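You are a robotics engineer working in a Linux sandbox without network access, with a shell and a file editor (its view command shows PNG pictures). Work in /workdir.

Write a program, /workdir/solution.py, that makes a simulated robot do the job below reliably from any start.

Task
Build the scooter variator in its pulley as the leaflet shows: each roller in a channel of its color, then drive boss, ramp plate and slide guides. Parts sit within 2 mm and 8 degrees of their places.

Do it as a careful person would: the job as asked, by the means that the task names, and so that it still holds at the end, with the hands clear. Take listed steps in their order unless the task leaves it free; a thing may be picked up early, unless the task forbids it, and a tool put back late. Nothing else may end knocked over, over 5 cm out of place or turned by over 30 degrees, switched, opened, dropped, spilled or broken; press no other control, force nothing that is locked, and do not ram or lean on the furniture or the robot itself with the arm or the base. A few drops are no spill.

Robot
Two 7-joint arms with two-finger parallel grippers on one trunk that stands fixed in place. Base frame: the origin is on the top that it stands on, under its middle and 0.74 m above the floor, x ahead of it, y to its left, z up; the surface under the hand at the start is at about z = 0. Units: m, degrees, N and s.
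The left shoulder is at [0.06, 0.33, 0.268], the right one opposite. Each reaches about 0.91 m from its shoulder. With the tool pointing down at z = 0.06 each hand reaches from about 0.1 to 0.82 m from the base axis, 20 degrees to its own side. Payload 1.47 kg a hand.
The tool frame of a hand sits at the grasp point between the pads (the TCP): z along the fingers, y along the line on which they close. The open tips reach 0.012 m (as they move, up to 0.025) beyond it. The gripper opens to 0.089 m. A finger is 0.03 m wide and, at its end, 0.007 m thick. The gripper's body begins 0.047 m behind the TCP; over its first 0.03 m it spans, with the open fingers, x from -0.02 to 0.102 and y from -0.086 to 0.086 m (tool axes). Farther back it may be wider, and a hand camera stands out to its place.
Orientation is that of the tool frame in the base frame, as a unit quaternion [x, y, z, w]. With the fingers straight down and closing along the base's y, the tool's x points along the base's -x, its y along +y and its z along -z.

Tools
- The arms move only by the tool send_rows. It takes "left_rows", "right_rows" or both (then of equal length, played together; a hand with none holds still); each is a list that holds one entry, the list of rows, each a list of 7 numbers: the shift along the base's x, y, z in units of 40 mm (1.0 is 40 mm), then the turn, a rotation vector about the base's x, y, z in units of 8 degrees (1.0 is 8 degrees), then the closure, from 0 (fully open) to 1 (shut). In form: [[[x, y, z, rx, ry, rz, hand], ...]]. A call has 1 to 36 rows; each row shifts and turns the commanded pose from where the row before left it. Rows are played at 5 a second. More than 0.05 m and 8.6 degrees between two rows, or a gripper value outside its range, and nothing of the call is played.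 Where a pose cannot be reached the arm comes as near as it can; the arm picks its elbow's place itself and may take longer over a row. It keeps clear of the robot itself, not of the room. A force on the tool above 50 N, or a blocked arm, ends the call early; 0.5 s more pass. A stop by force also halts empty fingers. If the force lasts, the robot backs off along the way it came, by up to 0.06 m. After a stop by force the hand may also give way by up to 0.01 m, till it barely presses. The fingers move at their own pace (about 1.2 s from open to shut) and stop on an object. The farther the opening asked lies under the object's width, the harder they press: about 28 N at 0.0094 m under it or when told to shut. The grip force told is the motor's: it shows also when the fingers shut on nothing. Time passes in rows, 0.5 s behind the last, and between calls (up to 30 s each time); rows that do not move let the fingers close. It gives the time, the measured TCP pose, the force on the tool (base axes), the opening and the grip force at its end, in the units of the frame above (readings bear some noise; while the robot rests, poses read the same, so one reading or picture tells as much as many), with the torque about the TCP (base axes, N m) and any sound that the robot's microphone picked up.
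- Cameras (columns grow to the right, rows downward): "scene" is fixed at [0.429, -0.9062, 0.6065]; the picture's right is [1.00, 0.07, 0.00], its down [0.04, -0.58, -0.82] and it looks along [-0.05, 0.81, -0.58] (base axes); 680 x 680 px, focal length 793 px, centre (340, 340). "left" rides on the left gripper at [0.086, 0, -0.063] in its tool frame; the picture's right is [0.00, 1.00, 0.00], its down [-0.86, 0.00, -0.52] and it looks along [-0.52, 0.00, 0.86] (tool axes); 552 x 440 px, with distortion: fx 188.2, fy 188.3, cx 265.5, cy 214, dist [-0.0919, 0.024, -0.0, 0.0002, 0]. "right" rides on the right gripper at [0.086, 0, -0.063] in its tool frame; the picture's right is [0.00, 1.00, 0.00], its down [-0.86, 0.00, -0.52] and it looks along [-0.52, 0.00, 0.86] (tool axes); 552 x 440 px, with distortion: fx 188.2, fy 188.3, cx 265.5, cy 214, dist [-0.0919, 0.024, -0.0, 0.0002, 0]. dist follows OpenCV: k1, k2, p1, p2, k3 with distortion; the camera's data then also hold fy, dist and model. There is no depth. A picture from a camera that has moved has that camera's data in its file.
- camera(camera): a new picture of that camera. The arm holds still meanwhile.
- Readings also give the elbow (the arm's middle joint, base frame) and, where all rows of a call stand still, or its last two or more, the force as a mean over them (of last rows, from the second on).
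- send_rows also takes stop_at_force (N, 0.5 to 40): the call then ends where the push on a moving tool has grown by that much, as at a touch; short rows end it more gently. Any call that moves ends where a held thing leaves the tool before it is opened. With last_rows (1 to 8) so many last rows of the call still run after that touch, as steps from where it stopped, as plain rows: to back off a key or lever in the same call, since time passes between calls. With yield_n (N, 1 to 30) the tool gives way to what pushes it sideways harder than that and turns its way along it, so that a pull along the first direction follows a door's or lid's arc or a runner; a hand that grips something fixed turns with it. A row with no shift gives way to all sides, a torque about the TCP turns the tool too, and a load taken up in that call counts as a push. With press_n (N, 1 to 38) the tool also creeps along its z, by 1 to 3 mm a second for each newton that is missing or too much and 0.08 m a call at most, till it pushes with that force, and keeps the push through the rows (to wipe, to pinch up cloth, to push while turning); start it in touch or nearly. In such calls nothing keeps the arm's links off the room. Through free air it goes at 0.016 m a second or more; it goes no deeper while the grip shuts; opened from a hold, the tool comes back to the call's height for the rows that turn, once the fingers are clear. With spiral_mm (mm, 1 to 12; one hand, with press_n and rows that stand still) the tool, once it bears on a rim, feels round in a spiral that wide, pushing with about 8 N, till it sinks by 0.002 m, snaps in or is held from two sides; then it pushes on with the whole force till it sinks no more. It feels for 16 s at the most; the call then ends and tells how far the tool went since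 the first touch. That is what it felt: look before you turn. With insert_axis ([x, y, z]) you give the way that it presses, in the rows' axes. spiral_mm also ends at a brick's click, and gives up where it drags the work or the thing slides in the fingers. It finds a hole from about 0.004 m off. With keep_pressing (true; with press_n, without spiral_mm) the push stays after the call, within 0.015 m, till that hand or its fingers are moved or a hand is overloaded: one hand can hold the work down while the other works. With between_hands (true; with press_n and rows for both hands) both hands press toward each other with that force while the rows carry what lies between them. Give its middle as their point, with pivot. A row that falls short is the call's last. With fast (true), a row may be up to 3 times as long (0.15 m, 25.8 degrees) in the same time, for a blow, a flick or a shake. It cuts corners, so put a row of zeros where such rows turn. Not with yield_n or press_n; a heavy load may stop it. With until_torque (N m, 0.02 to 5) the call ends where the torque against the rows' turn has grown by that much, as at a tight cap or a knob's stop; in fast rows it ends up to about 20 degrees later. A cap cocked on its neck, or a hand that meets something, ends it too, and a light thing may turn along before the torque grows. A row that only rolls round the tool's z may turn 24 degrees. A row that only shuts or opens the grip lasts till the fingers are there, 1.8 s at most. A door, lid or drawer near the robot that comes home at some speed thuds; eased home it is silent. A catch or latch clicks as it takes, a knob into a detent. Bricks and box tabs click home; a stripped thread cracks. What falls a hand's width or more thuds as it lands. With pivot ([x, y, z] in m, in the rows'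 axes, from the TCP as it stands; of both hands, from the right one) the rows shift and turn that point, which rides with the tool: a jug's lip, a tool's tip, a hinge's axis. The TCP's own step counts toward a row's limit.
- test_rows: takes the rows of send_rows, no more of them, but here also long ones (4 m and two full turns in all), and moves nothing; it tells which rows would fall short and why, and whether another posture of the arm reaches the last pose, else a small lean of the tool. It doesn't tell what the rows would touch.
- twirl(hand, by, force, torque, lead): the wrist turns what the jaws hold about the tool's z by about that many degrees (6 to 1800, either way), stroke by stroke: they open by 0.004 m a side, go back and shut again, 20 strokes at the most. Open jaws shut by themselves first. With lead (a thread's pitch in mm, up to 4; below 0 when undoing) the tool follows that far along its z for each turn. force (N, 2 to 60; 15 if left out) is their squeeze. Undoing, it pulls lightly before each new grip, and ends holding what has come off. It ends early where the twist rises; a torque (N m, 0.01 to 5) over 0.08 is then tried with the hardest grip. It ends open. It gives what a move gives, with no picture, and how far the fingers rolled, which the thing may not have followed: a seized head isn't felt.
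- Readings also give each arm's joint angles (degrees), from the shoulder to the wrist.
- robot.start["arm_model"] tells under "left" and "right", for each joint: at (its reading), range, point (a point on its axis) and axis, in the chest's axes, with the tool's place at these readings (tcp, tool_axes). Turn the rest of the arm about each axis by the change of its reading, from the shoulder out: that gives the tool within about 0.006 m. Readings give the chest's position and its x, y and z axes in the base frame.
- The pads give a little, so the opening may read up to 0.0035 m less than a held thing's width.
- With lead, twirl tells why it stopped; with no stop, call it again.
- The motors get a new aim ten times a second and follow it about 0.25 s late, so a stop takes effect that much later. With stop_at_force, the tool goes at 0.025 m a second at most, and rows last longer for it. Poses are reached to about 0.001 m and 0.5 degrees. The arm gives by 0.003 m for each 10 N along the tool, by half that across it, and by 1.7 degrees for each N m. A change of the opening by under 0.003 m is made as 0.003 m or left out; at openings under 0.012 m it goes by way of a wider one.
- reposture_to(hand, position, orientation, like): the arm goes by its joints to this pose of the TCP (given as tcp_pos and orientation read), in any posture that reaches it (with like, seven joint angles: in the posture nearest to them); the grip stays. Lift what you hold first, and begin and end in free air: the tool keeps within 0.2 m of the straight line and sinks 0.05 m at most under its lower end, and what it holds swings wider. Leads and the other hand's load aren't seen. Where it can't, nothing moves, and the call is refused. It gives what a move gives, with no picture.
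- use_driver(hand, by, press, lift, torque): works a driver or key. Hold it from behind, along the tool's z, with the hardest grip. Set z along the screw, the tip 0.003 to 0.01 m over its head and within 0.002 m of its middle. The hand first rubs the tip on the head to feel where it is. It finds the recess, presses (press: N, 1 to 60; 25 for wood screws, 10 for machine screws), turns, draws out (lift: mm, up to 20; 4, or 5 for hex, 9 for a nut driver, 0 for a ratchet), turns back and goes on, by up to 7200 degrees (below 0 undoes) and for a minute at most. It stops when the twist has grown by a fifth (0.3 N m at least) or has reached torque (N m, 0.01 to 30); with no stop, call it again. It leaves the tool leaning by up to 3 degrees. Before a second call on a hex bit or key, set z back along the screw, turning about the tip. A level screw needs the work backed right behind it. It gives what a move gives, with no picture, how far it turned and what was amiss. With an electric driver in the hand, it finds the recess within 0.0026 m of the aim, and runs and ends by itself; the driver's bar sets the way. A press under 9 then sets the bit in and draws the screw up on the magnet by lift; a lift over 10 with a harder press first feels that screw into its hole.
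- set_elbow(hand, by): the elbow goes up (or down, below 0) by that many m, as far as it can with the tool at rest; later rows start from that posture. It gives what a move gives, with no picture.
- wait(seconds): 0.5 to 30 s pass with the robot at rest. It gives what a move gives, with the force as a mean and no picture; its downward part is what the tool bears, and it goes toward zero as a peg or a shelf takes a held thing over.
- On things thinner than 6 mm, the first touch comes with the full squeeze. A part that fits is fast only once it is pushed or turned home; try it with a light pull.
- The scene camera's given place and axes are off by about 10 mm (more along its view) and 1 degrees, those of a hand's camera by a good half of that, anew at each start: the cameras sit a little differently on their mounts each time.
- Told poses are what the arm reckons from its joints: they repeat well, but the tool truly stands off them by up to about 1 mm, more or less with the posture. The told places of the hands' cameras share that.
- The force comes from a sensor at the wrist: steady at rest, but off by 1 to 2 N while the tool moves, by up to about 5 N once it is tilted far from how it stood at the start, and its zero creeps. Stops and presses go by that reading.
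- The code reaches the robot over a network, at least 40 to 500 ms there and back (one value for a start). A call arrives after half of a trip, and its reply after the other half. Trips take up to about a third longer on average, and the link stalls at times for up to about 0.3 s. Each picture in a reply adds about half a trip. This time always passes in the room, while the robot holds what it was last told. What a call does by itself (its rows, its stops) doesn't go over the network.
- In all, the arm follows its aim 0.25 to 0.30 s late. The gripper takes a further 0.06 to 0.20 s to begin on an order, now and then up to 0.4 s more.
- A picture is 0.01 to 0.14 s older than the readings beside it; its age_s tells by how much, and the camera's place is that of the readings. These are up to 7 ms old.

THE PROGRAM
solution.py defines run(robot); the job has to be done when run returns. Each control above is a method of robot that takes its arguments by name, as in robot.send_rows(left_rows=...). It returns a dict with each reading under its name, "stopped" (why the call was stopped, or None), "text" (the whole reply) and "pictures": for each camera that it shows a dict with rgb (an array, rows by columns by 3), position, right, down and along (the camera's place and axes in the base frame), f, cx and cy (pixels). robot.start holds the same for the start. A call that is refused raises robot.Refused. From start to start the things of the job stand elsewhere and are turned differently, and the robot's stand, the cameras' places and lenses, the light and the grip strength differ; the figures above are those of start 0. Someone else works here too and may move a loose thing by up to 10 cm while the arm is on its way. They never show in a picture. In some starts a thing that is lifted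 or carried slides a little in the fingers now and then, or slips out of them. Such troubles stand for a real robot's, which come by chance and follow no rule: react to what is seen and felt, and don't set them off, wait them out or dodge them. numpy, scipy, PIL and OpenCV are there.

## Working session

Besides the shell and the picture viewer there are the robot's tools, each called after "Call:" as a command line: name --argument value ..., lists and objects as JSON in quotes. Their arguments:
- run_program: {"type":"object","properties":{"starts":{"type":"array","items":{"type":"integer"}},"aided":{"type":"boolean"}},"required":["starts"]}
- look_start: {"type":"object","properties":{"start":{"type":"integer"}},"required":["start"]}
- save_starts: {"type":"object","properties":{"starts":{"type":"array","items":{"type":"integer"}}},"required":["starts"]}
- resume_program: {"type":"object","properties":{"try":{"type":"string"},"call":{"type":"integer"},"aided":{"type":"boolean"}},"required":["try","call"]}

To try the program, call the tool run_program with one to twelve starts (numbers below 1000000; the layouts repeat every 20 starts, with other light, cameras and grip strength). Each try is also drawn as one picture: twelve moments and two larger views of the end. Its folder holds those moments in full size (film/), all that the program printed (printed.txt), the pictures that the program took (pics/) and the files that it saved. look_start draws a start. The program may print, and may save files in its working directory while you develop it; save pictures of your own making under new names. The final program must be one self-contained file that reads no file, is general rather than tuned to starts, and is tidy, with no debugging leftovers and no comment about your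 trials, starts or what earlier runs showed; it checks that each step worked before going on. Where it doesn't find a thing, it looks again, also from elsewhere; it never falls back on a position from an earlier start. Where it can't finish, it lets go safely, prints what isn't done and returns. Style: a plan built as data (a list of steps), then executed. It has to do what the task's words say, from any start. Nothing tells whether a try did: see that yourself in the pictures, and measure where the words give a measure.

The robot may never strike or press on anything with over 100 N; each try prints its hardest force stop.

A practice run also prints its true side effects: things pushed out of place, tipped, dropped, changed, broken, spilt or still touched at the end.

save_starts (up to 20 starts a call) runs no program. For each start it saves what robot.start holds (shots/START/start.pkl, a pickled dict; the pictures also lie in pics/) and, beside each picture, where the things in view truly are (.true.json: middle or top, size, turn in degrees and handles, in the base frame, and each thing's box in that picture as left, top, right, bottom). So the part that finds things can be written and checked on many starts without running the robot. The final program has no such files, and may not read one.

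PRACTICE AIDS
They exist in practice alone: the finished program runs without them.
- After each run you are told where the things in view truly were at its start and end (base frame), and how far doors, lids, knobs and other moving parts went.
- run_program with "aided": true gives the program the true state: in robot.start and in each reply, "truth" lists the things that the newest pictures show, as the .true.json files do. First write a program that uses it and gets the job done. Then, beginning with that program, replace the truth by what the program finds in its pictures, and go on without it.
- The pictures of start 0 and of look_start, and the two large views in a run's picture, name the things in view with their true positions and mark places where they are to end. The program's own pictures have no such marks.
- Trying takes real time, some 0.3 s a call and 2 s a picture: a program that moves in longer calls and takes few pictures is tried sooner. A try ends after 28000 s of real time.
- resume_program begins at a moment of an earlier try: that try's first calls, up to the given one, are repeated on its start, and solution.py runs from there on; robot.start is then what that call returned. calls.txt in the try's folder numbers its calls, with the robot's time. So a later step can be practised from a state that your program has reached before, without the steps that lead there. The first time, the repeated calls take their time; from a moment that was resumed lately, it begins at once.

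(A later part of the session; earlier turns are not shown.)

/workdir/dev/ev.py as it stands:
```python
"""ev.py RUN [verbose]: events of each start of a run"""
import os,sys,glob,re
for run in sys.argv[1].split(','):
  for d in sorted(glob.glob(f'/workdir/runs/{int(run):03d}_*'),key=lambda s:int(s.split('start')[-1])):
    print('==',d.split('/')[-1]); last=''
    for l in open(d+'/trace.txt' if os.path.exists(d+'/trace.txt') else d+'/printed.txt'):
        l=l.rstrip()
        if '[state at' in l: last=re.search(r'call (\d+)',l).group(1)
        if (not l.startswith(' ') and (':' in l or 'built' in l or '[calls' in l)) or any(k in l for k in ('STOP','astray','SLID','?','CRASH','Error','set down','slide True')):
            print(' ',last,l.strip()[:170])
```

Call:
run_program --starts '[0,1,2,8,11,16]' --aided true

```text
start 0: the program ran to its end; ended at 698 s after 478 calls; force stops 0; side effects: none; picture: runs/024_start0/film.png
truly, at the start (base frame, m): red roller middle [0.218, 0.021, 0.02], turned -48.0 degrees; yellow roller middle [0.253, -0.018, 0.02], turned -48.0 degrees; red roller middle [0.288, -0.056, 0.02], turned -48.0 degrees; yellow roller middle [0.258, 0.057, 0.02], turned -48.0 degrees; red roller middle [0.293, 0.019, 0.02], turned -48.0 degrees; yellow roller middle [0.328, -0.02, 0.02], turned -48.0 degrees; drive boss middle [0.48, -0.143, 0.025], turned 144.0 degrees; ramp plate middle [0.562, -0.293, 0.01], turned -159.0 degrees; slide guide middle [0.22, -0.14, 0.008], turned 153.0 degrees; slide guide middle [0.261, -0.301, 0.008], turned 139.0 degrees; slide guide middle [0.463, -0.434, 0.008], turned -175.0 degrees; leaflet middle [0.622, -0.009, 0.133], turned -44.0 degrees; variator pulley middle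 [0.357, -0.209, 0.035], turned -45.0 degrees; roller rest middle [0.273, 0.0, 0.007], turned -48.0 degrees
truly, at the end (base frame, m): drive boss middle [0.358, -0.208, 0.041], turned 135.0 degrees; ramp plate middle [0.358, -0.208, 0.055], turned -160.0 degrees; slide guide middle [0.328, -0.244, 0.056], turned -131.0 degrees; slide guide middle [0.403, -0.216, 0.056], turned -11.0 degrees; slide guide middle [0.342, -0.165, 0.056], turned 110.0 degrees; variator pulley middle [0.357, -0.208, 0.035], turned -40.0 degrees; roller rest middle [0.273, 0.0, 0.007], turned -48.0 degrees; leaflet middle [0.622, -0.009, 0.133], turned -44.0 degrees
The variator is built.

start 1: the program ran to its end; ended at 850 s after 563 calls; force stops 0; side effects: none; picture: runs/024_start1/film.png
truly, at the start (base frame, m): red roller middle [0.284, 0.388, 0.02], turned -81.0 degrees; yellow roller middle [0.293, 0.336, 0.02], turned -81.0 degrees; red roller middle [0.301, 0.285, 0.02], turned -81.0 degrees; yellow roller middle [0.337, 0.396, 0.02], turned -81.0 degrees; red roller middle [0.346, 0.345, 0.02], turned -81.0 degrees; yellow roller middle [0.354, 0.294, 0.02], turned -81.0 degrees; drive boss middle [0.194, 0.342, 0.025], turned 83.0 degrees; ramp plate middle [0.201, -0.089, 0.01], turned -13.0 degrees; slide guide middle [0.332, -0.052, 0.008], turned -63.0 degrees; slide guide middle [0.311, -0.246, 0.008], turned 101.0 degrees; leaflet middle [0.578, 0.161, 0.133], turned -101.0 degrees; variator pulley middle [0.255, 0.15, 0.035], turned -90.0 degrees; roller rest middle [0.319, 0.34, 0.007], turned -81.0 degrees
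truly, at the end (base frame, m): red roller middle [0.256, 0.121, 0.036], turned -89.0 degrees; yellow roller middle [0.281, 0.136, 0.036], turned 152.0 degrees; red roller middle [0.28, 0.165, 0.036], turned -148.0 degrees; yellow roller middle [0.254, 0.179, 0.036], turned -88.0 degrees; red roller middle [0.23, 0.164, 0.036], turned 152.0 degrees; yellow roller middle [0.231, 0.135, 0.036], turned -148.0 degrees; drive boss middle [0.42, 0.23, 0.025], turned 53.0 degrees; ramp plate middle [0.201, -0.089, 0.01], turned -13.0 degrees; slide guide middle [0.332, -0.052, 0.008], turned -63.0 degrees; slide guide middle [0.109, 0.11, 0.008], turned -12.0 degrees; slide guide middle [0.311, -0.246, 0.008], turned 101.0 degrees; leaflet middle [0.578, 0.161, 0.133], turned -101.0 degrees; roller rest middle [0.319, 0.34, 0.007], turned -81.0 degrees; variator pulley middle [0.255, 0.15, 0.035], turned -88.0 degrees
Not done: drive boss, ramp plate, slide guide at 30 degrees, slide guide at 150 degrees, slide guide at 270 degrees

start 2: the program ran to its end; ended at 518 s after 404 calls; force stops 0; side effects: none; picture: runs/024_start2/film.png
truly, at the start (base frame, m): red roller middle [0.21, 0.414, 0.02], turned -79.0 degrees; yellow roller middle [0.22, 0.363, 0.02], turned -79.0 degrees; red roller middle [0.23, 0.312, 0.02], turned -79.0 degrees; yellow roller middle [0.263, 0.424, 0.02], turned -79.0 degrees; red roller middle [0.273, 0.373, 0.02], turned -79.0 degrees; yellow roller middle [0.283, 0.322, 0.02], turned -79.0 degrees; drive boss middle [0.23, -0.156, 0.025], turned 84.0 degrees; ramp plate middle [0.312, -0.039, 0.01], turned 153.0 degrees; slide guide middle [0.179, 0.133, 0.008], turned 66.0 degrees; slide guide middle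 [0.199, 0.043, 0.008], turned -18.0 degrees; slide guide middle [0.278, -0.251, 0.008], turned 161.0 degrees; leaflet middle [0.596, 0.228, 0.133], turned -75.0 degrees; variator pulley middle [0.305, 0.15, 0.035], turned -90.0 degrees
truly, at the end (base frame, m): red roller middle [0.281, 0.165, 0.036], turned 151.0 degrees; yellow roller middle [0.331, 0.136, 0.036], turned 151.0 degrees; red roller middle [0.306, 0.121, 0.036], turned 91.0 degrees; yellow roller middle [0.305, 0.179, 0.036], turned -88.0 degrees; red roller middle [0.331, 0.165, 0.036], turned -149.0 degrees; yellow roller middle [0.281, 0.135, 0.036], turned -149.0 degrees; drive boss middle [0.306, 0.151, 0.041], turned 114.0 degrees; ramp plate middle [0.312, -0.039, 0.01], turned 153.0 degrees; slide guide middle [0.179, 0.133, 0.008], turned 66.0 degrees; slide guide middle [0.199, 0.043, 0.008], turned -18.0 degrees; slide guide middle [0.278, -0.251, 0.008], turned 161.0 degrees; variator pulley middle [0.306, 0.15, 0.035], turned -89.0 degrees; leaflet middle [0.596, 0.228, 0.133], turned -75.0 degrees; roller rest middle [0.247, 0.367, 0.007], turned -79.0 degrees
Not done: ramp plate, slide guide at 30 degrees, slide guide at 150 degrees, slide guide at 270 degrees

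start 8: the program ran to its end; ended at 1013 s after 771 calls; force stops 0; side effects: none; picture: runs/024_start8/film.png
truly, at the start (base frame, m): red roller middle [0.432, 0.569, 0.02], turned -114.0 degrees; yellow roller middle [0.411, 0.521, 0.02], turned -114.0 degrees; red roller middle [0.39, 0.474, 0.02], turned -114.0 degrees; yellow roller middle [0.481, 0.547, 0.02], turned -114.0 degrees; red roller middle [0.461, 0.5, 0.02], turned -114.0 degrees; yellow roller middle [0.44, 0.452, 0.02], turned -114.0 degrees; drive boss middle [0.121, -0.037, 0.025], turned 113.0 degrees; ramp plate middle [0.212, 0.133, 0.01], turned -27.0 degrees; slide guide middle [0.11, 0.064, 0.008], turned 84.0 degrees; slide guide middle [0.171, 0.388, 0.008], turned 73.0 degrees; slide guide middle [0.392, 0.13, 0.008], turned -49.0 degrees; leaflet middle [0.509, 0.013, 0.133], turned -135.0 degrees; roller rest middle [0.436, 0.51, 0.007], turned -114.0 degrees; variator pulley middle [0.357, 0.279, 0.035], turned -135.0 degrees
truly, at the end (base frame, m): yellow roller middle [0.379, 0.298, 0.036], turned -141.0 degrees; drive boss middle [0.357, 0.28, 0.041], turned 177.0 degrees; ramp plate middle [0.357, 0.28, 0.055], turned -21.0 degrees; slide guide middle [0.328, 0.316, 0.056], turned 128.0 degrees; slide guide middle [0.403, 0.287, 0.056], turned 9.0 degrees; slide guide middle [0.34, 0.238, 0.056], turned -111.0 degrees; variator pulley middle [0.357, 0.28, 0.035], turned -141.0 degrees; roller rest middle [0.436, 0.51, 0.007], turned -114.0 degrees; leaflet middle [0.509, 0.013, 0.133], turned -135.0 degrees; belt cleaner can middle [0.255, -0.396, 0.095], turned -121.0 degrees
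The variator is built.

start 11: the program ran to its end; ended at 1415 s after 791 calls; force stops 0; side effects: none; picture: runs/024_start11/film.png
truly, at the start (base frame, m): red roller middle [0.252, 0.398, 0.02], turned -63.0 degrees; yellow roller middle [0.276, 0.352, 0.02], turned -63.0 degrees; red roller middle [0.299, 0.305, 0.02], turned -63.0 degrees; yellow roller middle [0.3, 0.423, 0.02], turned -63.0 degrees; red roller middle [0.324, 0.376, 0.02], turned -63.0 degrees; yellow roller middle [0.347, 0.33, 0.02], turned -63.0 degrees; drive boss middle [0.099, -0.034, 0.025], turned -3.0 degrees; ramp plate middle [0.307, -0.106, 0.01], turned -23.0 degrees; slide guide middle [0.169, 0.038, 0.008], turned 47.0 degrees; slide guide middle [0.191, -0.176, 0.008], turned 177.0 degrees; slide guide middle [0.343, 0.112, 0.008], turned -127.0 degrees; leaflet middle [0.505, 0.05, 0.133], turned -88.0 degrees; variator pulley middle [0.205, 0.15, 0.035], turned -90.0 degrees
truly, at the end (base frame, m): drive boss middle [0.205, 0.151, 0.041], turned 26.0 degrees; ramp plate middle [0.205, 0.151, 0.055], turned 30.0 degrees; slide guide middle [0.228, 0.191, 0.056], turned 60.0 degrees; slide guide middle [0.179, -0.162, 0.008], turned 90.0 degrees; slide guide middle [0.159, 0.151, 0.056], turned 179.0 degrees; variator pulley middle [0.205, 0.151, 0.035], turned -90.0 degrees; roller rest middle [0.3, 0.363, 0.007], turned -63.0 degrees; leaflet middle [0.505, 0.05, 0.133], turned -88.0 degrees
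Not done: slide guide at 270 degrees

start 16: the program ran to its end; ended at 111 s after 119 calls; force stops 0; side effects: none; picture: runs/024_start16/film.png
truly, at the start (base frame, m): red roller middle [0.114, -0.082, 0.02], turned -66.0 degrees; yellow roller middle [0.136, -0.129, 0.02], turned -66.0 degrees; red roller middle [0.157, -0.177, 0.02], turned -66.0 degrees; yellow roller middle [0.164, -0.06, 0.02], turned -66.0 degrees; red roller middle [0.185, -0.107, 0.02], turned -66.0 degrees; yellow roller middle [0.206, -0.155, 0.02], turned -66.0 degrees; drive boss middle [0.488, -0.675, 0.025], turned -176.0 degrees; ramp plate middle [0.489, -0.411, 0.01], turned 128.0 degrees; slide guide middle [0.217, -0.38, 0.008], turned 33.0 degrees; slide guide middle [0.633, -0.332, 0.008], turned 172.0 degrees; slide guide middle [0.633, -0.465, 0.008], turned -128.0 degrees; leaflet middle [0.461, -0.1, 0.133], turned -48.0 degrees; variator pulley middle [0.357, -0.279, 0.035], turned -45.0 degrees; roller rest middle [0.161, -0.119, 0.007], turned -66.0 degrees
truly, at the end (base frame, m): red roller middle [0.114, -0.082, 0.02], turned -66.0 degrees; yellow roller middle [0.136, -0.13, 0.02], turned -66.0 degrees; red roller middle [0.157, -0.177, 0.02], turned -66.0 degrees; yellow roller middle [0.164, -0.06, 0.02], turned -66.0 degrees; red roller middle [0.363, -0.25, 0.036], turned -101.0 degrees; yellow roller middle [0.206, -0.155, 0.02], turned -66.0 degrees; drive boss middle [0.488, -0.675, 0.025], turned -176.0 degrees; ramp plate middle [0.489, -0.411, 0.01], turned 128.0 degrees; slide guide middle [0.217, -0.38, 0.008], turned 33.0 degrees; slide guide middle [0.633, -0.332, 0.008], turned 172.0 degrees; slide guide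 middle [0.633, -0.465, 0.008], turned -128.0 degrees; roller rest middle [0.161, -0.119, 0.007], turned -66.0 degrees; variator pulley middle [0.357, -0.279, 0.035], turned -41.0 degrees; leaflet middle [0.461, -0.1, 0.133], turned -48.0 degrees
Not done: red roller at 120 degrees, red roller at 240 degrees, yellow roller at 60 degrees, yellow roller at 180 degrees, yellow roller at 300 degrees, drive boss, ramp plate, slide guide at 30 degrees, slide guide at 150 degrees, slide guide at 270 degrees
```

```bash
cd /workdir && wc -l src/* && python3 dev/ev.py 24 | head -300
```

```text
   86 src/10_base.py
  127 src/20_view.py
  174 src/22_shapes.py
  176 src/24_pulley.py
   77 src/30_room.py
  145 src/32_parts.py
  176 src/40_hand.py
  124 src/45_grips.py
   80 src/50_checks.py
  570 src/60_shop.py
 1735 total
== 024_start0
  164 [call 182 STOP] stopped in row 14 (right hand): the held thing left the tool; the commanded pose is now the measured one
  164 yellow roller at 300 degrees: the yellow roller slipped out of the fingers
  190 yellow roller at 300 degrees: the yellow roller has moved
  190 roller? [1.   0.67 0.  ]
  209 set down [  0.481  -0.072   0.036 300.     24.   ] [-0.1 -0.1  0.2]
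  313 [call 333 STOP] stopped in row 15 (right hand): the held thing left the tool; the commanded pose is now the measured one
  313 ramp plate: the ramp plate slipped out of the fingers
  424 The variator is built.
  424 [calls 478]
== 024_start1
  193 drive boss: the right hand finds no way
  233 drive boss: the right hand finds no way
  251 drive boss: the right hand finds no way
  269 drive boss: the left hand finds no way
  278 drive boss: the drive boss is not where it was seen
  327 drive boss: the drive boss is not where it was seen
  375 drive boss: the right hand finds no way
  439 drive boss: the left hand was stopped on its way
  496 set down [  0.42    0.222   0.061 270.      0.   ] [-0.2  0.1 -0.3]
  496 Giving up: the drive boss has failed 9 times
  496 Not done: drive boss, ramp plate, slide guide at 30 degrees, slide guide at 150 degrees, slide guide at 270 degrees
  496 [calls 563]
== 024_start2
  81 red roller at 240 degrees: the pulley's marks are not seen clearly
  147 roller? [1.   0.63 0.  ]
  212 yellow roller at 300 degrees: the right hand finds no way
  249 yellow roller at 300 degrees: the right hand finds no way
  317 boss? 0.073076926 0.66538465
  349 ramp plate: the ramp plate cannot be grasped
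  355 ramp plate: the ramp plate cannot be grasped
  361 ramp plate: the ramp plate cannot be grasped
  367 ramp plate: the ramp plate cannot be grasped
  373 ramp plate: the ramp plate cannot be grasped
  379 ramp plate: the ramp plate cannot be grasped
  385 ramp plate: the ramp plate cannot be grasped
  391 ramp plate: the ramp plate cannot be grasped
  397 ramp plate: the ramp plate cannot be grasped
  397 Giving up: the ramp plate has failed 9 times
  397 Not done: ramp plate, slide guide at 30 degrees, slide guide at 150 degrees, slide guide at 270 degrees
  397 [calls 404]
== 024_start8
  134 roller? [0.64 1.   0.  ]
  192 roller? [0.37 1.   0.  ]
  192 boss? 0.024793386 0.5454545
  192 astray red roller [31.6  0.3 41.9]
  231 red roller at 0 degrees: the fingers missed the red roller
  248 ramp plate: the ramp plate does not go in
  248 set down [ 0.51   0.35   0.036 90.     0.   ] [-0.4 -0.3  0. ]
  282 ramp plate: the ramp plate has moved
  301 ramp plate: the pulley's marks are not seen
  301 set down [  0.27    0.499   0.035 120.      0.   ] [ 0.  -0.2  0.4]
  301 boss? 0.027777778 0.55092597
  335 ramp plate: the pulley's marks are not seen
  335 set down [ 0.54   0.29   0.036 90.     0.   ] [ 0.1  0.1 -0. ]
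  369 ramp plate: the pulley's marks are not seen
  369 set down [ 0.57   0.439  0.036 90.     0.   ] [-1.  -0.1  0. ]
  403 ramp plate: the ramp plate does not go in
  403 set down [ 0.54   0.29   0.036 90.     0.   ] [ 0.  -0.7 -0.1]
  437 ramp plate: the pulley's marks are not seen
  437 set down [ 0.239 -0.01   0.036 30.     0.   ] [ 0.  -0.6  0.1]
  437 boss? 0.03448276 0.5905173
  612 set down [  0.303   0.462   0.03  300.     24.   ] [ 0.2  0.7 -0.1]
  640 astray slide guide [  0.  -46.   51.7]
  690 set down [  0.471   0.375   0.029 210.      0.   ] [ 0.2 -0.5  3.3]
  720 The variator is built.
  720 [calls 771]
== 024_start11
  192 boss? 0.08169935 0.5751634
  225 [pic 44 seat_plate] held [-0.9  0.1  2.8] tilt 0 SLID
  225 ramp plate: the ramp plate does not go in
  225 set down [  0.45    0.41    0.035 300.      0.   ] [ 0.3 -0.5  3.1]
  225 boss? 0.07615894 0.5860927
  334 [call 352 STOP] stopped in row 5 (left hand): the held thing left the tool; the commanded pose is now the measured one
  334 slide guide at 150 degrees: the slide guide slipped out of the fingers
  366 slide guide at 150 degrees: the left hand finds no way
  453 slide guide at 270 degrees: the left hand finds no way
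  475 slide guide at 270 degrees: the left hand finds no way
  493 slide guide at 270 degrees: the left hand finds no way
  511 slide guide at 270 degrees: the slide guide is not where it was seen
  554 slide guide at 270 degrees: the slide guide is not where it was seen
  597 slide guide at 270 degrees: the slide guide is not where it was seen
  641 slide guide at 270 degrees: the slide guide is not where it was seen
  684 set down [  0.22   -0.192   0.033 180.    -24.   ] [0.1 0.1 0.4]
  748 [call 770 STOP] stopped in row 4 (left hand): the held thing left the tool; the commanded pose is now the measured one
  748 slide guide at 270 degrees: the slide guide slipped out of the fingers
  748 Giving up: the slide guide at 270 degrees has failed 9 times
  748 Not done: slide guide at 270 degrees
  748 [calls 791]
== 024_start16
  46 red roller at 120 degrees: the left hand finds no way
  46 Giving up: the left hand finds no way
  46 Not done: red roller at 120 degrees, red roller at 240 degrees, yellow roller at 60 degrees, yellow roller at 180 degrees, yellow roller at 300 degrees, drive boss, ramp 
  46 [calls 119]
```

```bash
cd /workdir && cat src/60_shop.py
```

```text
# ---------------------------------------------------------------- the work

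@dataclass(frozen=True)
class Step:
    kind: Kind
    angle: float = 0.0      # where its seat lies round the pulley

    def __str__(self):
        return self.kind.name + (f" at {self.angle:.0f} degrees" if self.kind not in (BOSS, PLATE) else "")


PLAN = [*(Step(RED, angle) for angle in CHANNELS["red"]),
        *(Step(YELLOW, angle) for angle in CHANNELS["yellow"]),
        Step(BOSS),
        Step(PLATE),
        *(Step(GUIDE, angle) for angle in FINS)]
TRIES_PER_STEP = 9

CELL = 0.01
CELLS = lattice(np.arange(0, 0.85, CELL), span(0.85, CELL), [0]).reshape(85, -1, 3)
ALL_ROUND = np.arange(0, 360, 20)


class Workshop:
    def __init__(self, robot):
        self.robot = robot
        self.hands = [Hand(robot, side) for side in HANDS]
        self.hand = self.room = self.pulley = None      # the working hand, the Room, the pulley's spot
        self.parts, self.done = [], set()
        self.bare = np.zeros(CELLS.shape[:2], bool)

    def sector(self, step):
        """The frame on the pulley's axis whose x points to the step's seat."""
        return pulley_frame(self.pulley) @ frame(turn("z", step.angle))

    def seats(self, step):
        seat = SEATS[step.kind.shape]
        return [self.sector(step) @ frame(axes, seat.origin) for axes in seat.turns]

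    def mark(self, step, done):
        self.done = self.done | {step} if done else self.done - {step}

    # ------------------------------------------------------------ getting about

    def posts(self, but=None):
        """What stands on the mat, but for one part; for a part astray, the pulley in detail."""
        posts = [part.post for part in self.parts if part is not but and part.doubt < DOUBTFUL and not part.astray]
        if but is None or not but.astray:
            return [(*self.pulley[:2], 0.061, 0.066), (*self.pulley[:2], 0.082, 0.022), *posts]
        relief = [(0, 0, 0.06, 0.0405), (0, 0, 0.02, HUB_Z), *((0.0585, a, 0.002, RIM_Z) for a in range(0, 360, 5)),
                  *((r, a, 0.0015, FIN_Z) for r, a in lattice([0.0475, 0.052, 0.056], FINS))]
        for step in self.done:
            relief += {"roller": [(0.03, step.angle, 0.009, 0.046)], "boss": [(0, 0, 0.016, 0.05), (0, 0, 0.01, 0.066)],
                       "plate": [(0, 0, 0.053, PLATE_TOP), (0, 0, 0.016, 0.064)],
                       "guide": [(GUIDE_RADIUS, step.angle, 0.0105, GUIDE_TOP)]}[step.kind.shape]
        return posts + [(*carry(pulley_frame(self.pulley), polar(r, a))[:2], *size) for r, a, *size in relief]

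    def gaps(self, poses, balls, posts=()):
        return (self.room.gap(ball_centres(poses, balls), posts) - balls[:, 3]).min(-1)

    def ease(self, hand, poses):
        """How well the poses suit the arm: below 0 not at all, 1 at best."""
        return np.minimum(hand.slack(poses), self.gaps(poses, HAND_BALLS) / 0.015)

    def ways(self, hand, goal, gate):
        """The ways to a pose that keep clear of the room and of the arm's limits."""
        balls = hand.balls()
        for way in hand.ways(hand.pose, goal, gate):
            poses = np.vstack([way[0], in_steps(way, 0.02, 10)])
            if all(spare.min() >= min(0.0, spare[0]) for spare in (self.gaps(poses, balls), hand.slack(poses))):
                yield way

    def travel(self, hand, options, gate=None):
        """Goes to the first pose of the first option whose poses are all in reach; returns its index."""
        ways = ((index, way) for index, poses in enumerate(options[:60])
                for way in itertools.islice(self.ways(hand, poses[0], gate), 3 if gate else 1))
        for index, way in itertools.islice(ways, 15):
            if hand.reaches([*way, *options[index][1:]]):
                if hand.move(*way) or norm(hand.pose[:3] - way[-1, :3]) > 0.008:
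                    raise Failed(f"the {hand.side} hand was stopped on its way")
                return index
        raise NoWay(f"the {hand.side} hand finds no way")

    def visit(self, hand, poses, merit=0.0):
        """Goes to the one of these poses that is best to reach."""
        ease = self.ease(hand, poses)
        merit = merit + ease - abs(hand.roll(poses) - hand.roll(hand.pose)) / 300
        self.travel(hand, [[poses[i]] for i in np.argsort(-merit) if ease[i] > 0])

    def park(self, hand):
        """Folds the arm up and swings it outward, as far as the room lets it."""
        out, roll = lattice(np.arange(-40, 91, 10), [0, -90, 90]).T
        headings = np.sign(hand.shoulder[1]) * out
        poses = np.column_stack([hand.shoulder * [1, 1, 0] + polar(0.25, headings, 0.46), headings + 180 + roll, 0 * roll])
        free = np.cumprod(self.gaps(poses[::3], HAND_BALLS) > 0.005).repeat(3)
        self.visit(hand, poses, out / 30 * np.where(free, 1, -1) + 5 * free)

    def other(self, hand):
        return next(other for other in self.hands if other is not hand)

    def nearest_hand(self):
        return min(self.hands, key=lambda hand: norm(hand.shoulder[:2] - self.pulley[:2]))

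    def take_over(self, hand):
        """Makes this the working hand, with the other out of its way."""
        if hand is not self.hand:
            self.park(self.other(hand))
            self.hand = hand
        if not hand.calibrated:
            self.calibrate(hand)

    # ------------------------------------------------------------ looking

    def note(self, view):
        """Remembers the bare mat and the loose parts that the view shows."""
        mat = np.where(view.clear, view.looks["mat"], np.nan)
        seen, steep = view.sample(mat, CELLS), norm((CELLS - view.position)[..., :2]) < 1.3 * view.position[2]
        self.bare = np.where(steep & np.isfinite(seen), seen > 0.5, self.bare)
        self.parts = [part for part in self.parts if norm(part.position - view.position) > part.doubt + 0.3
                      or not (view.sample(mat, part.position + ring(0.006, 0, 6)) > 0.8).all()]
        for part in (part for kind in KINDS for part in blobs(view, kind)):
            hidden = self.room.leaflet_gap(np.linspace(view.position, part.position, 30)).min() < 0
            taken = any(norm(part.position[:2] - post[:2]) < post[2] for post in [*ROBOT_POSTS, (*self.pulley[:2], 0.082)])
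            if hidden or taken or self.room.wall_gap(part.position) < 0.1:
                continue
            known = [other for other in self.parts if other.kind is part.kind
                     and norm((other.position - part.position)[:2]) < part.kind.radius + 0.012]
            if not known:
                self.parts.append(part)
            elif part.doubt < known[0].doubt + 0.05 and known[0].where is None:
                known[0].position, known[0].doubt = part.position, part.doubt

    def look_round(self):
        """Finds the leaflet and the pulley, turning the wrists for other views if need be."""
        views = [hand.view_in(self.robot.start) for hand in self.hands]
        for swing in (40, -80, None):
            leaflet, leaflet_fit = find_leaflet(views)
            pulley, pulley_fit = spot_pulley(views, lattice(np.arange(0.1, 0.7, 0.006), span(0.6, 0.006), [0]))
            print("  first look", leaflet.round(3), round(leaflet_fit, 2), pulley.round(3), round(pulley_fit, 2))  # dbg
            if min(leaflet_fit, pulley_fit) > (1.8 if swing else 1.2):
                break
            if swing is None:
                raise Failed("the leaflet and the pulley are not seen")
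            for hand in self.hands:
                hand.move(hand.pose + [0, 0, 0, swing, 0])
                views.append(hand.look())
        self.room, self.pulley = Room(leaflet), np.r_[pulley, 0.0]
        for view in views:
            self.room.note_mat(view)
        for view in views:
            self.note(view)

    def calibrate(self, hand):
        """Looks at the pulley from several sides, to learn how the camera sits on the hand."""
        views, spots = [], []
        centre, yaws, rim_only = self.pulley, np.arange(0, 120, 3), Step(PLATE) in self.done
        for k, roll in enumerate(np.linspace(100, -100, 5) * (1 if hand.roll(hand.pose) > 0 else -1)):
            radius, aside, twist = lattice([0.04, 0.02], np.arange(-180, 180, 30), [-30, 0, 30]).T
            places = polar(radius, 144 * k + aside, (0.115, 0.145)[k % 2]) + [*centre[:2], 0]
            poses = np.column_stack([places, bearing(places - hand.shoulder) + 180 + roll + twist, 0 * twist])
            try:
                self.visit(hand, poses, 30 * radius - abs(aside) / 200 - abs(twist) / 100)
            except NoWay:
                continue
            view = hand.look()
            spot, fit = match_marks(view, centre, 0.03, yaws, rim_only)
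            if fit > 0.4:
                views.append(view)
                spots.append(spot)
                centre, yaws = spots[0], spots[0][2] + span(6, 3)
        if len(views) < 3:
            raise Failed("the pulley's marks are not seen")
        spot, mount, agreeing = fit_pulley(views, spots, hand.mount, rim_only)
        print("  calibrated", hand.side, spot.round(4), mount.round(4), agreeing, len(views))  # dbg
        if self.other(hand).calibrated:
            spot[2] = self.pulley[2] + wrap(spot[2] - self.pulley[2], 120)
        self.pulley, hand.mount = spot, mount
        if agreeing < (25 if rim_only else 60):
            raise Failed("the pulley's marks are not seen clearly")
        hand.calibrated = True
        for view in views:
            self.note(view)

    def see_pulley(self, view, rim_only):
        """Follows the pulley, which has some play in its stand."""
        for reach, swing in ((0.002, 6), (0.008, 60)):
            spot, _ = match_marks(view, self.pulley, reach, self.pulley[2] + span(swing, 3), rim_only)
            spot, _, agreeing = fit_pulley([view], [spot], rim_only=rim_only)
            print("    pulley", ((spot - self.pulley) * [1000, 1000, 1, 1000]).round(2), agreeing)  # dbg
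            if agreeing >= 15:
                self.pulley = spot
                return
        raise Failed("the pulley's marks are not seen")

    def look_at(self, hand, point, aheads=(0.08, 0.055, 0.03), yaws=ALL_ROUND, height=0.1):
        """A view of the point, with the TCP that far ahead of it. At 0.086 the camera is right above."""
        yaw, ahead, z = lattice(yaws, aheads, [height, height + 0.06]).T
        poses = np.column_stack([polar(ahead, yaw, z) + [*point[:2], 0], yaw, 0 * yaw])
        self.visit(hand, poses, 30 * ahead - 15 * z)
        return hand.look()

    def promising(self, kind):
        return [part for part in self.parts if part.kind is kind and part.doubt < DOUBTFUL and len(part.refused) < 4]

    def search(self, kind):
        """Takes pictures from high up, from one place after another, till such a part shows."""
        known = len(self.promising(kind))
        for hand, aside, yaw in itertools.product((self.hand, self.other(self.hand)), (0, 0.25), (0, 120, 240)):
            self.take_over(hand)
            places = self.pulley[:2] + lattice(span(0.3, 0.1), span(0.3, 0.1))
            poses = np.column_stack([places, np.tile([0.28, yaw + 60 * (aside > 0), 0], (len(places), 1))])
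            try:
                self.visit(hand, poses, -8 * norm(places - self.pulley[:2] - polar(aside, yaw + 60)[:2]))
            except NoWay:
                continue
            view = hand.look()
            self.room.note_mat(view)
            self.note(view)
            if len(self.promising(kind)) > known:
                return

    def examine(self, hand, part):
        """Looks at a part from close by, from above and from the side; returns the view from above."""
        kind, views, points = part.kind, [], []
        for aheads in ((0.08, 0.055, 0.03), (0.0, -0.02)):
            views.append(self.look_at(hand, part.position, aheads))
            near = [seen.position for seen in blobs(views[-1], kind) if norm(seen.position - part.position) < 0.035]
            part.position = min(near, key=lambda position: norm(position - part.position), default=part.position)
            if not near and not points:
                part.where, part.doubt = None, part.doubt + 2 * DOUBTFUL
                self.note(views[0])
                raise Failed(f"the {kind.name} is not where it was seen")
            points.append(part.position)
        centre, miss = crossing(views, points)
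        fit = identify(views, kind, centre if miss < 0.004 else points[0])
        print("    examined", (centre * 1000).round(1), round(miss * 1000, 1), (fit.where[:3, 3] * 1000).round(1), bearing(fit.where[:3, 0]).round(1), "up", fit.where[2, :3].round(2), round(fit.misfit, 3))  # dbg
        if fit.misfit > 0.45:
            part.where, part.doubt = None, part.doubt + 2 * DOUBTFUL
            raise Failed(f"what seemed a {kind.name} does not look like one")
        part.where, part.doubt = fit.where, 0.0
        part.position = carry(fit.where, corners(kind.solids)).mean(0)
        part.clutter = clutter_round(views, kind, fit.where)
        self.note(views[0])
        return views[0]

    def guide_sits(self, hand, step):
        """Whether the guide is in its place and at its height, seen from above and from the side."""
        middle, radial = self.seats(step)[0][:3, 3], self.pulley[2] + step.angle
        views = [self.look_at(hand, middle, height=0.11),
                 self.look_at(hand, middle, [0.016], radial + lattice([-90, 90], span(15, 15)).sum(1), 0.11)]
        misses = np.concatenate([guide_misses(view, self.sector(step)) for view in views])
        print("    guide", step.angle, (misses * 1000).round(1))  # dbg
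        return misses.min() > -0.0013 and misses.max() < 0.002

    def review(self):
        """Looks down on the pulley, to learn which steps are done and what lies astray on it."""
        view = self.look_at(self.hand, self.pulley, [0.055], height=0.11)
        closed = covered(view, self.pulley)
        self.see_pulley(view, closed)
        self.note(view)
        plates = list(lumps(view, PLATE, self.pulley))
        taken = [step for step in PLAN if step.kind is GUIDE and closed and notch_taken(view, self.sector(step))]
        for step in PLAN:
            if step.kind is GUIDE:
                self.mark(step, step in taken and self.guide_sits(self.hand, step))
            elif step.kind is PLATE:
                self.mark(step, closed and ((taken and step in self.done) or plate_sits(view, self.pulley)))
            elif not plates:
                sector = self.sector(step)
                self.mark(step, boss_sits(view, sector) if step.kind is BOSS else roller_sits(view, sector, step.kind))

        strays = [(GUIDE, frame(origin=0.003 * UP) @ self.seats(step)[0]) for step in taken if step not in self.done]
        if plates and Step(PLATE) not in self.done:
            strays = [(PLATE, plates[0])]
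        for kind in (GUIDE,) if Step(PLATE) in self.done else () if plates else (RED, YELLOW):
            seated = [carry(self.sector(step), [SEATED_RADIUS[kind.shape], 0, 0])
< truncated lines 277-295 >
...    return poses, np.where(ease > 0, merit, np.nan)

    def grasps(self, hand, step, part, direct):
        """The hand's grasps of a part with their merits, the best first.

        Direct ones lead straight to the seat; the others set it down better first."""
        kind = part.kind
        usual = frame(ATTITUDES[kind.shape][0][0], part.position * [1, 1, kind.shape == "roller"])
        where = usual if part.where is None else part.where
        if direct and (part.astray or tilt_of(kind, where[2, 2]) > (15 if kind.shape == "roller" else 3)):
            return []
        found, posts = [], self.posts(but=part)
        for pinch, spare in itertools.product(PINCHES[kind.shape][:1 if direct else None], (0.014, 0.007)):
            poses, cover = pinch_poses(kind, pinch, where, direct)
            balls = hand_balls(pinch.width + spare)
            ease, gaps = self.ease(hand, poses), self.gaps(poses, balls, posts)
            cramped = np.minimum(self.gaps(poses, balls, part.clutter), gaps).clip(None, 0.002) - 0.002
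            merit = ease + 2 * np.sqrt(cover) + 250 * cramped + 30 * spare - abs(poses[:, 4]) / (25 if direct else 80)
            merit -= sum(1.0 * (abs(wrap(poses[:, 3] - yaw)) < 25) for yaw in part.tried)
            if not direct:
                x, _, z = (where[:3, 2] @ tool_axes(poses)).T
                leans = np.radians(np.linspace(LEANS[0], LEANS[-1], 19))[:, None]
                merit -= tilt_of(kind, np.sin(leans) * x - np.cos(leans) * z).min(0) / 15 + 3
            for i in np.flatnonzero((ease > 0) & (gaps > 0)):
                ending = self.endings(hand, step, load_of(kind, tool_frame(poses[i]), where), poses[i])[1] if direct else [0]
                if np.isfinite(ending).any():
                    found.append((merit[i] + np.nanmax(ending), Grasp(poses[i], pinch.width, pinch.width + spare)))
        return sorted(found, key=lambda option: -option[0])

    def choose(self, step, parts):
        """The part to take next, the hand for it, and whether it can go straight to its seat."""
        choices = []
        for direct, part, hand in itertools.product((True, False), parts, self.hands):
            grasps = self.grasps(hand, step, part, direct)
            if grasps:
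                merit = grasps[0][0] + 0.7 * (hand is self.hand) + 8 * part.astray - 2 * part.doubt
                choices.append((merit - 2.5 * part.refused.count((hand.side, direct)), part, hand, direct))
        print("    choices", [(round(float(m), 1), p.position[:2].round(2).tolist(), h.side, d) for m, p, h, d in sorted(choices, key=lambda c: -c[0])[:3]])  # dbg
        return max(choices, key=lambda choice: choice[0])[1:] if choices else None

    # ------------------------------------------------------------ handling

    def pick(self, hand, step, part, direct, from_above):
        kind, where = part.kind, part.where
        grasps = [grasp for _, grasp in self.grasps(hand, step, part, direct)]
        grasp = grasps[self.travel(hand, [[hand.aloft(grasp.pose), grasp.pose] for grasp in grasps])]
        part.tried.append(grasp.pose[3])
        hand.set_opening(grasp.opening)
        hand.move(hand.aloft(grasp.pose, carry(where, corners(kind.solids))[:, 2].max() + 0.012), step=0.02, rest=2)
        if from_above is not None:
            view = hand.look()
            where = refit([from_above, view], kind, where).where
            print("    again", ((where - part.where)[:3, 3] * 1000).round(1), round(float(misfit_of([view], kind, where)), 3), "grasp", grasp.pose[3:].round(), grasp.width, grasp.opening)  # dbg
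            if misfit_of([view], kind, where) > 0.45 or norm((where - part.where)[:2, 3]) > 0.003:
                part.where = None
                part.refused.pop()
                raise Failed(f"the {kind.name} has moved")
            where = rested(kind, where)
        pose = pose_of(where @ np.linalg.inv(part.where) @ tool_frame(grasp.pose))
        hand.move(raised(pose, hand.pose[2] - pose[2] - 0.005), step=0.015, rest=2)
        if part.astray:
            if hand.feel_to(pose, 4):
                hand.move(raised(hand.pose, 0.0015))
        elif hand.feel_to(raised(pose, 0.004), 5) or hand.move(pose, step=0.002, rest=2):
            raise Failed(f"the fingers met something beside the {kind.name}")
        hand.set_opening(0.0)
        print("    gripped", hand.opening, ((hand.pose - pose)[:3] * 1000).round(1), hand.force)  # dbg
        if abs(hand.opening - grasp.width) > (0.004 if direct else 0.008):
            hand.set_opening(grasp.opening)
            raise Failed(f"the fingers missed the {kind.name}")
        self.parts.remove(part)
        hand.load = load_of(kind, hand.tool, where)
        if hand.feel_to(raised(hand.pose, 0.015), 15) if part.astray else hand.move(hand.aloft(hand.pose)):
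            self.let_go(hand, 0.006)
            raise Failed(f"the {kind.name} is caught")

    def set_down(self, hand):
        """Puts the load on a free place of the mat, as upright as the hand can turn it."""
        load = hand.load
        free = CELL * cv2.distanceTransform(self.bare.astype(np.uint8), cv2.DIST_L2, 5)[::3, ::3]
        places = CELLS[::3, ::3][free > load.kind.radius + 0.03]
        places = places[self.room.gap(places + 0.005 * UP, self.posts()) > 0.004]
        awkward = (abs(norm(places[:, :2] - self.nearest_hand().shoulder[:2]) - 0.42) - 0.15).clip(0)
        crowding = (0.16 - norm(places[:, :2] - self.pulley[:2])).clip(0)
        cost = 3 * norm(places[:, :2] - hand.pose[:2]) + 30 * awkward + 10 * crowding
        index, yaw, lean = lattice(np.argsort(cost)[:25], np.arange(0, 360, 30), np.arange(-42, 55, 6)).T
        poses = np.column_stack([places[index.astype(int)], yaw, lean])
        axes, balls = tool_axes(poses), hand_balls(hand.opening + 0.012)
        part_low = (load.points @ axes[:, 2].T).min(0)
        hand_low = (balls[:, :3] @ axes[:, 2].T - balls[:, 3:]).min(0)
        poses[:, :3] -= axes @ load.points.mean(0) * [1, 1, 0] + np.minimum(part_low, hand_low)[:, None] * UP
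        ease = np.minimum(self.ease(hand, poses), self.gaps(raised(poses, 0.016), balls, self.posts()) / 0.015)
        merit = ease - cost[index.astype(int)] - tilt_of(load.kind, axes[:, 2] @ load.where[:3, 2]) / 10 \
            - 200 * (part_low - hand_low).clip(0) - abs(lean) / 100 - abs(hand.roll(poses) - hand.roll(hand.pose)) / 400
        poses = [poses[i] for i in np.argsort(-merit) if ease[i] > 0]
        pose = poses[self.travel(hand, [[hand.aloft(pose), pose] for pose in poses[:60]])]
        hand.move(raised(pose, 0.022))
        hand.feel_to(raised(pose, -0.008), 4)
        print("    set down", pose.round(3), ((hand.pose - pose)[:3] * 1000).round(1))  # dbg
        self.parts.append(Part(load.kind, carry(hand.tool, load.points).mean(0), 0.0))
        self.let_go(hand, 0.012)

    def let_go(self, hand, spare):
        hand.load = None
        hand.set_opening(hand.opening + spare)
        hand.move(hand.aloft(hand.pose), step=0.012)
        hand.set_opening(FULL_OPENING)

    # ------------------------------------------------------------ seating

    def lower(self, hand, step, turned, height):
        """Feels the load down from that height above its seat; returns whether it got there."""
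        seat, pose = SEATS[step.kind.shape], self.endings(hand, step, hand.load, hand.pose)[0][turned]
        if hand.pose[2] > pose[2] + height:
            hand.home_in(raised(pose, height))
        else:
            hand.move(raised(pose, height), step=0.01, rest=2)
        hand.feel_to(pose, seat.force)
        print("    down", ((hand.pose - pose) * [1000, 1000, 1000, 1, 1]).round(1), hand.force)  # dbg
        return hand.pose[2] - pose[2] < seat.leeway

    def seat_straight(self, hand, step, turned):
        self.see_pulley(hand.look(), False)
        return self.lower(hand, step, turned, SEATS[step.kind.shape].entry)

    def seat_plate(self, hand, step, turned):
        """Lowers the plate, and does so again till its notches are seen to be round the fins."""
        down = False
        for round_ in range(5):
            view = hand.look()
            self.see_pulley(view, True)
            plate, agreeing = fit_plate(view, hand.tool @ hand.load.where)
            off = abs(np.array(list(notch_offsets(self.pulley, plate).values()))).max()
            print("    plate", agreeing, round(off * 1000, 2), (plate[2, 3] * 1000).round(1))  # dbg
            if agreeing < 28:
                return False
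            if down and off < (0.0006, 0.0012)[round_ > 2]:
                return True
            hand.load.where = np.linalg.inv(hand.tool) @ plate
            down = self.lower(hand, step, turned, 0.005 if down else SEATS["plate"].entry)
        return False

    def seat_guide(self, hand, step, _):
        """Slips the guide over its fin, shifts it to the plate's notch, and slides it home."""
        view = hand.look()
        self.see_pulley(view, True)
        plate, agreeing = fit_plate(view, self.seats(Step(PLATE))[0])
        aside = np.clip(notch_offsets(self.pulley, plate)[step.angle][1], -MM, MM) * (agreeing >= 15)
        print("    notch", agreeing, round(aside * 1000, 2))  # dbg
        seat, place = SEATS["guide"], self.seats(step)[0]

        def at(outward, sideways, height):
            return hand.load.pose_for(place @ frame(origin=(outward, sideways, height)))

        def offset():
            return carry(np.linalg.inv(place) @ hand.tool, hand.load.where[:3, 3])

        hand.home_in(at(-1.5 * MM, 0, seat.entry))
        for inward, sideways in ((0.4 * MM, aside), (MM, 1.5 * aside), (0.4 * MM, aside - MM), (0.4 * MM, aside + MM)):
            blocked = hand.feel_to(at(-1.5 * MM, sideways / 2, 8 * MM), seat.force) and offset()[2] > 10 * MM
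            print("      on fin", blocked, (offset() * 1000).round(1), (hand.force @ place[:3, :3]).round(1))  # dbg
            if not blocked:
                hand.feel_to(at(3 * MM, sideways, 7.5 * MM), 2.5)
                outward = offset()[0] - inward
                print("      against", (offset() * 1000).round(1), (hand.force @ place[:3, :3]).round(1))  # dbg
                blocked = hand.feel_to(at(outward, sideways, 3.5 * MM), seat.force)
                print("      foot in", blocked, (offset() * 1000).round(1), (hand.force @ place[:3, :3]).round(1))  # dbg
                if not blocked:
                    hand.feel_to(at(outward - 0.5 * MM, 0, 0), seat.force)
                    print("      home", (offset() * 1000).round(1), (hand.force @ place[:3, :3]).round(1))  # dbg
                    if offset()[2] < seat.leeway:
                        return True
            print("      slide True, again")  # dbg
            hand.move(raised(hand.pose, seat.entry - offset()[2]), at(-1.5 * MM, 0, seat.entry), step=0.004, rest=2)
        return False

    def seat(self, hand, step):
        poses, merit = self.endings(hand, step, hand.load, hand.pose)
        order = [i for i in np.argsort(-merit) if np.isfinite(merit[i])]
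        gate = None if step.kind in (BOSS, PLATE) else (self.pulley[:2], 0.11)
        turned = order[self.travel(hand, [[hand.aloft(poses[i]), poses[i]] for i in order], gate)]
        method = {PLATE: self.seat_plate, GUIDE: self.seat_guide}.get(step.kind, self.seat_straight)
        if not method(hand, step, turned):
            raise Failed(f"the {step.kind.name} does not go in")
        self.let_go(hand, 0.0032 if step.kind.shape == "roller" else 0.008)
        self.review()

    # ------------------------------------------------------------ the steps

    def attempt(self, step):
        """One try at a step: a part is taken, and either seated or set down for a better grasp."""
        self.take_over(self.hand or self.nearest_hand())
        choice = self.choose(step, self.promising(step.kind))
        if not choice:
            self.search(step.kind)
            choice = self.choose(step, [part for part in self.parts if part.kind is step.kind])
        if not choice:
            raise Failed(f"no {step.kind.name} is in reach")
        part, hand, direct = choice
        part.refused.append((hand.side, direct))
        self.take_over(hand)
        if part.astray:
            self.pick(hand, step, part, False, None)
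            self.set_down(hand)
            return self.review()
        from_above = self.examine(hand, part)
        part.refused.pop()
        choice = self.choose(step, [part])
        if not choice:
            part.refused.append((hand.side, direct))
            raise Failed(f"the {step.kind.name} cannot be grasped")
        if choice[1] is hand:
            part.refused.append((hand.side, choice[2]))
            self.pick(hand, step, part, choice[2], from_above)
            self.seat(hand, step) if choice[2] else self.set_down(hand)

    def free_hand(self):
        """Empties the working hand, and lifts it clear."""
        hand = self.hand
        try:
            hand.move(hand.aloft(hand.pose), step=0.01)
            if hand.load:
                self.set_down(hand)
        except Dropped:
            hand.move(hand.aloft(hand.pose), step=0.01)
        hand.set_opening(FULL_OPENING)

    def recover(self):
        """After a failure, looks what has become of the part and of the pulley."""
        hand = self.hand
        if hand.closure > 0:
            place = hand.pose[:3]
            self.free_hand()
            self.note(self.look_at(hand, place, [0.03], height=0.16))
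            self.review()

    def withdraw(self):
        """Leaves the hands empty and clear of the work."""
        hand = self.hand
        if hand.load:
            hand.load = None
            hand.feel_to(hand.pose * [1, 1, 0, 1, 1], 4)
            self.let_go(hand, 0.012)
        hand.move(hand.aloft(hand.pose, 0.12))


def execute(shop, plan):
    """Works through the plan, in its order but for parts that are alike, till all is seen to be done."""
    tries = Counter()
    while waiting := [step for step in plan if step not in shop.done]:
        step = min((step for step in waiting if step.kind is waiting[0].kind), key=lambda step: tries[step] // 3)
        if tries[step] >= TRIES_PER_STEP:
            raise Failed(f"the {step} has failed {tries[step]} times")
        tries[step] += 1
        print(step)  # dbg
        try:
            shop.attempt(step)
        except Failed as trouble:
            print(f"{step}: {trouble}")
            with suppress(Failed):
                shop.recover()
            if shop.hand is None or shop.hand.load:
                raise


def run(robot):
    shop = Workshop(robot)
    try:
        shop.look_round()
        execute(shop, PLAN)
    except (Failed, robot.Refused) as trouble:
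        print("Giving up:", trouble)
    if shop.hand:
        shop.withdraw()
    missing = [str(step) for step in PLAN if step not in shop.done]
    print("Not done: " + ", ".join(missing) if missing else "The variator is built.")
```

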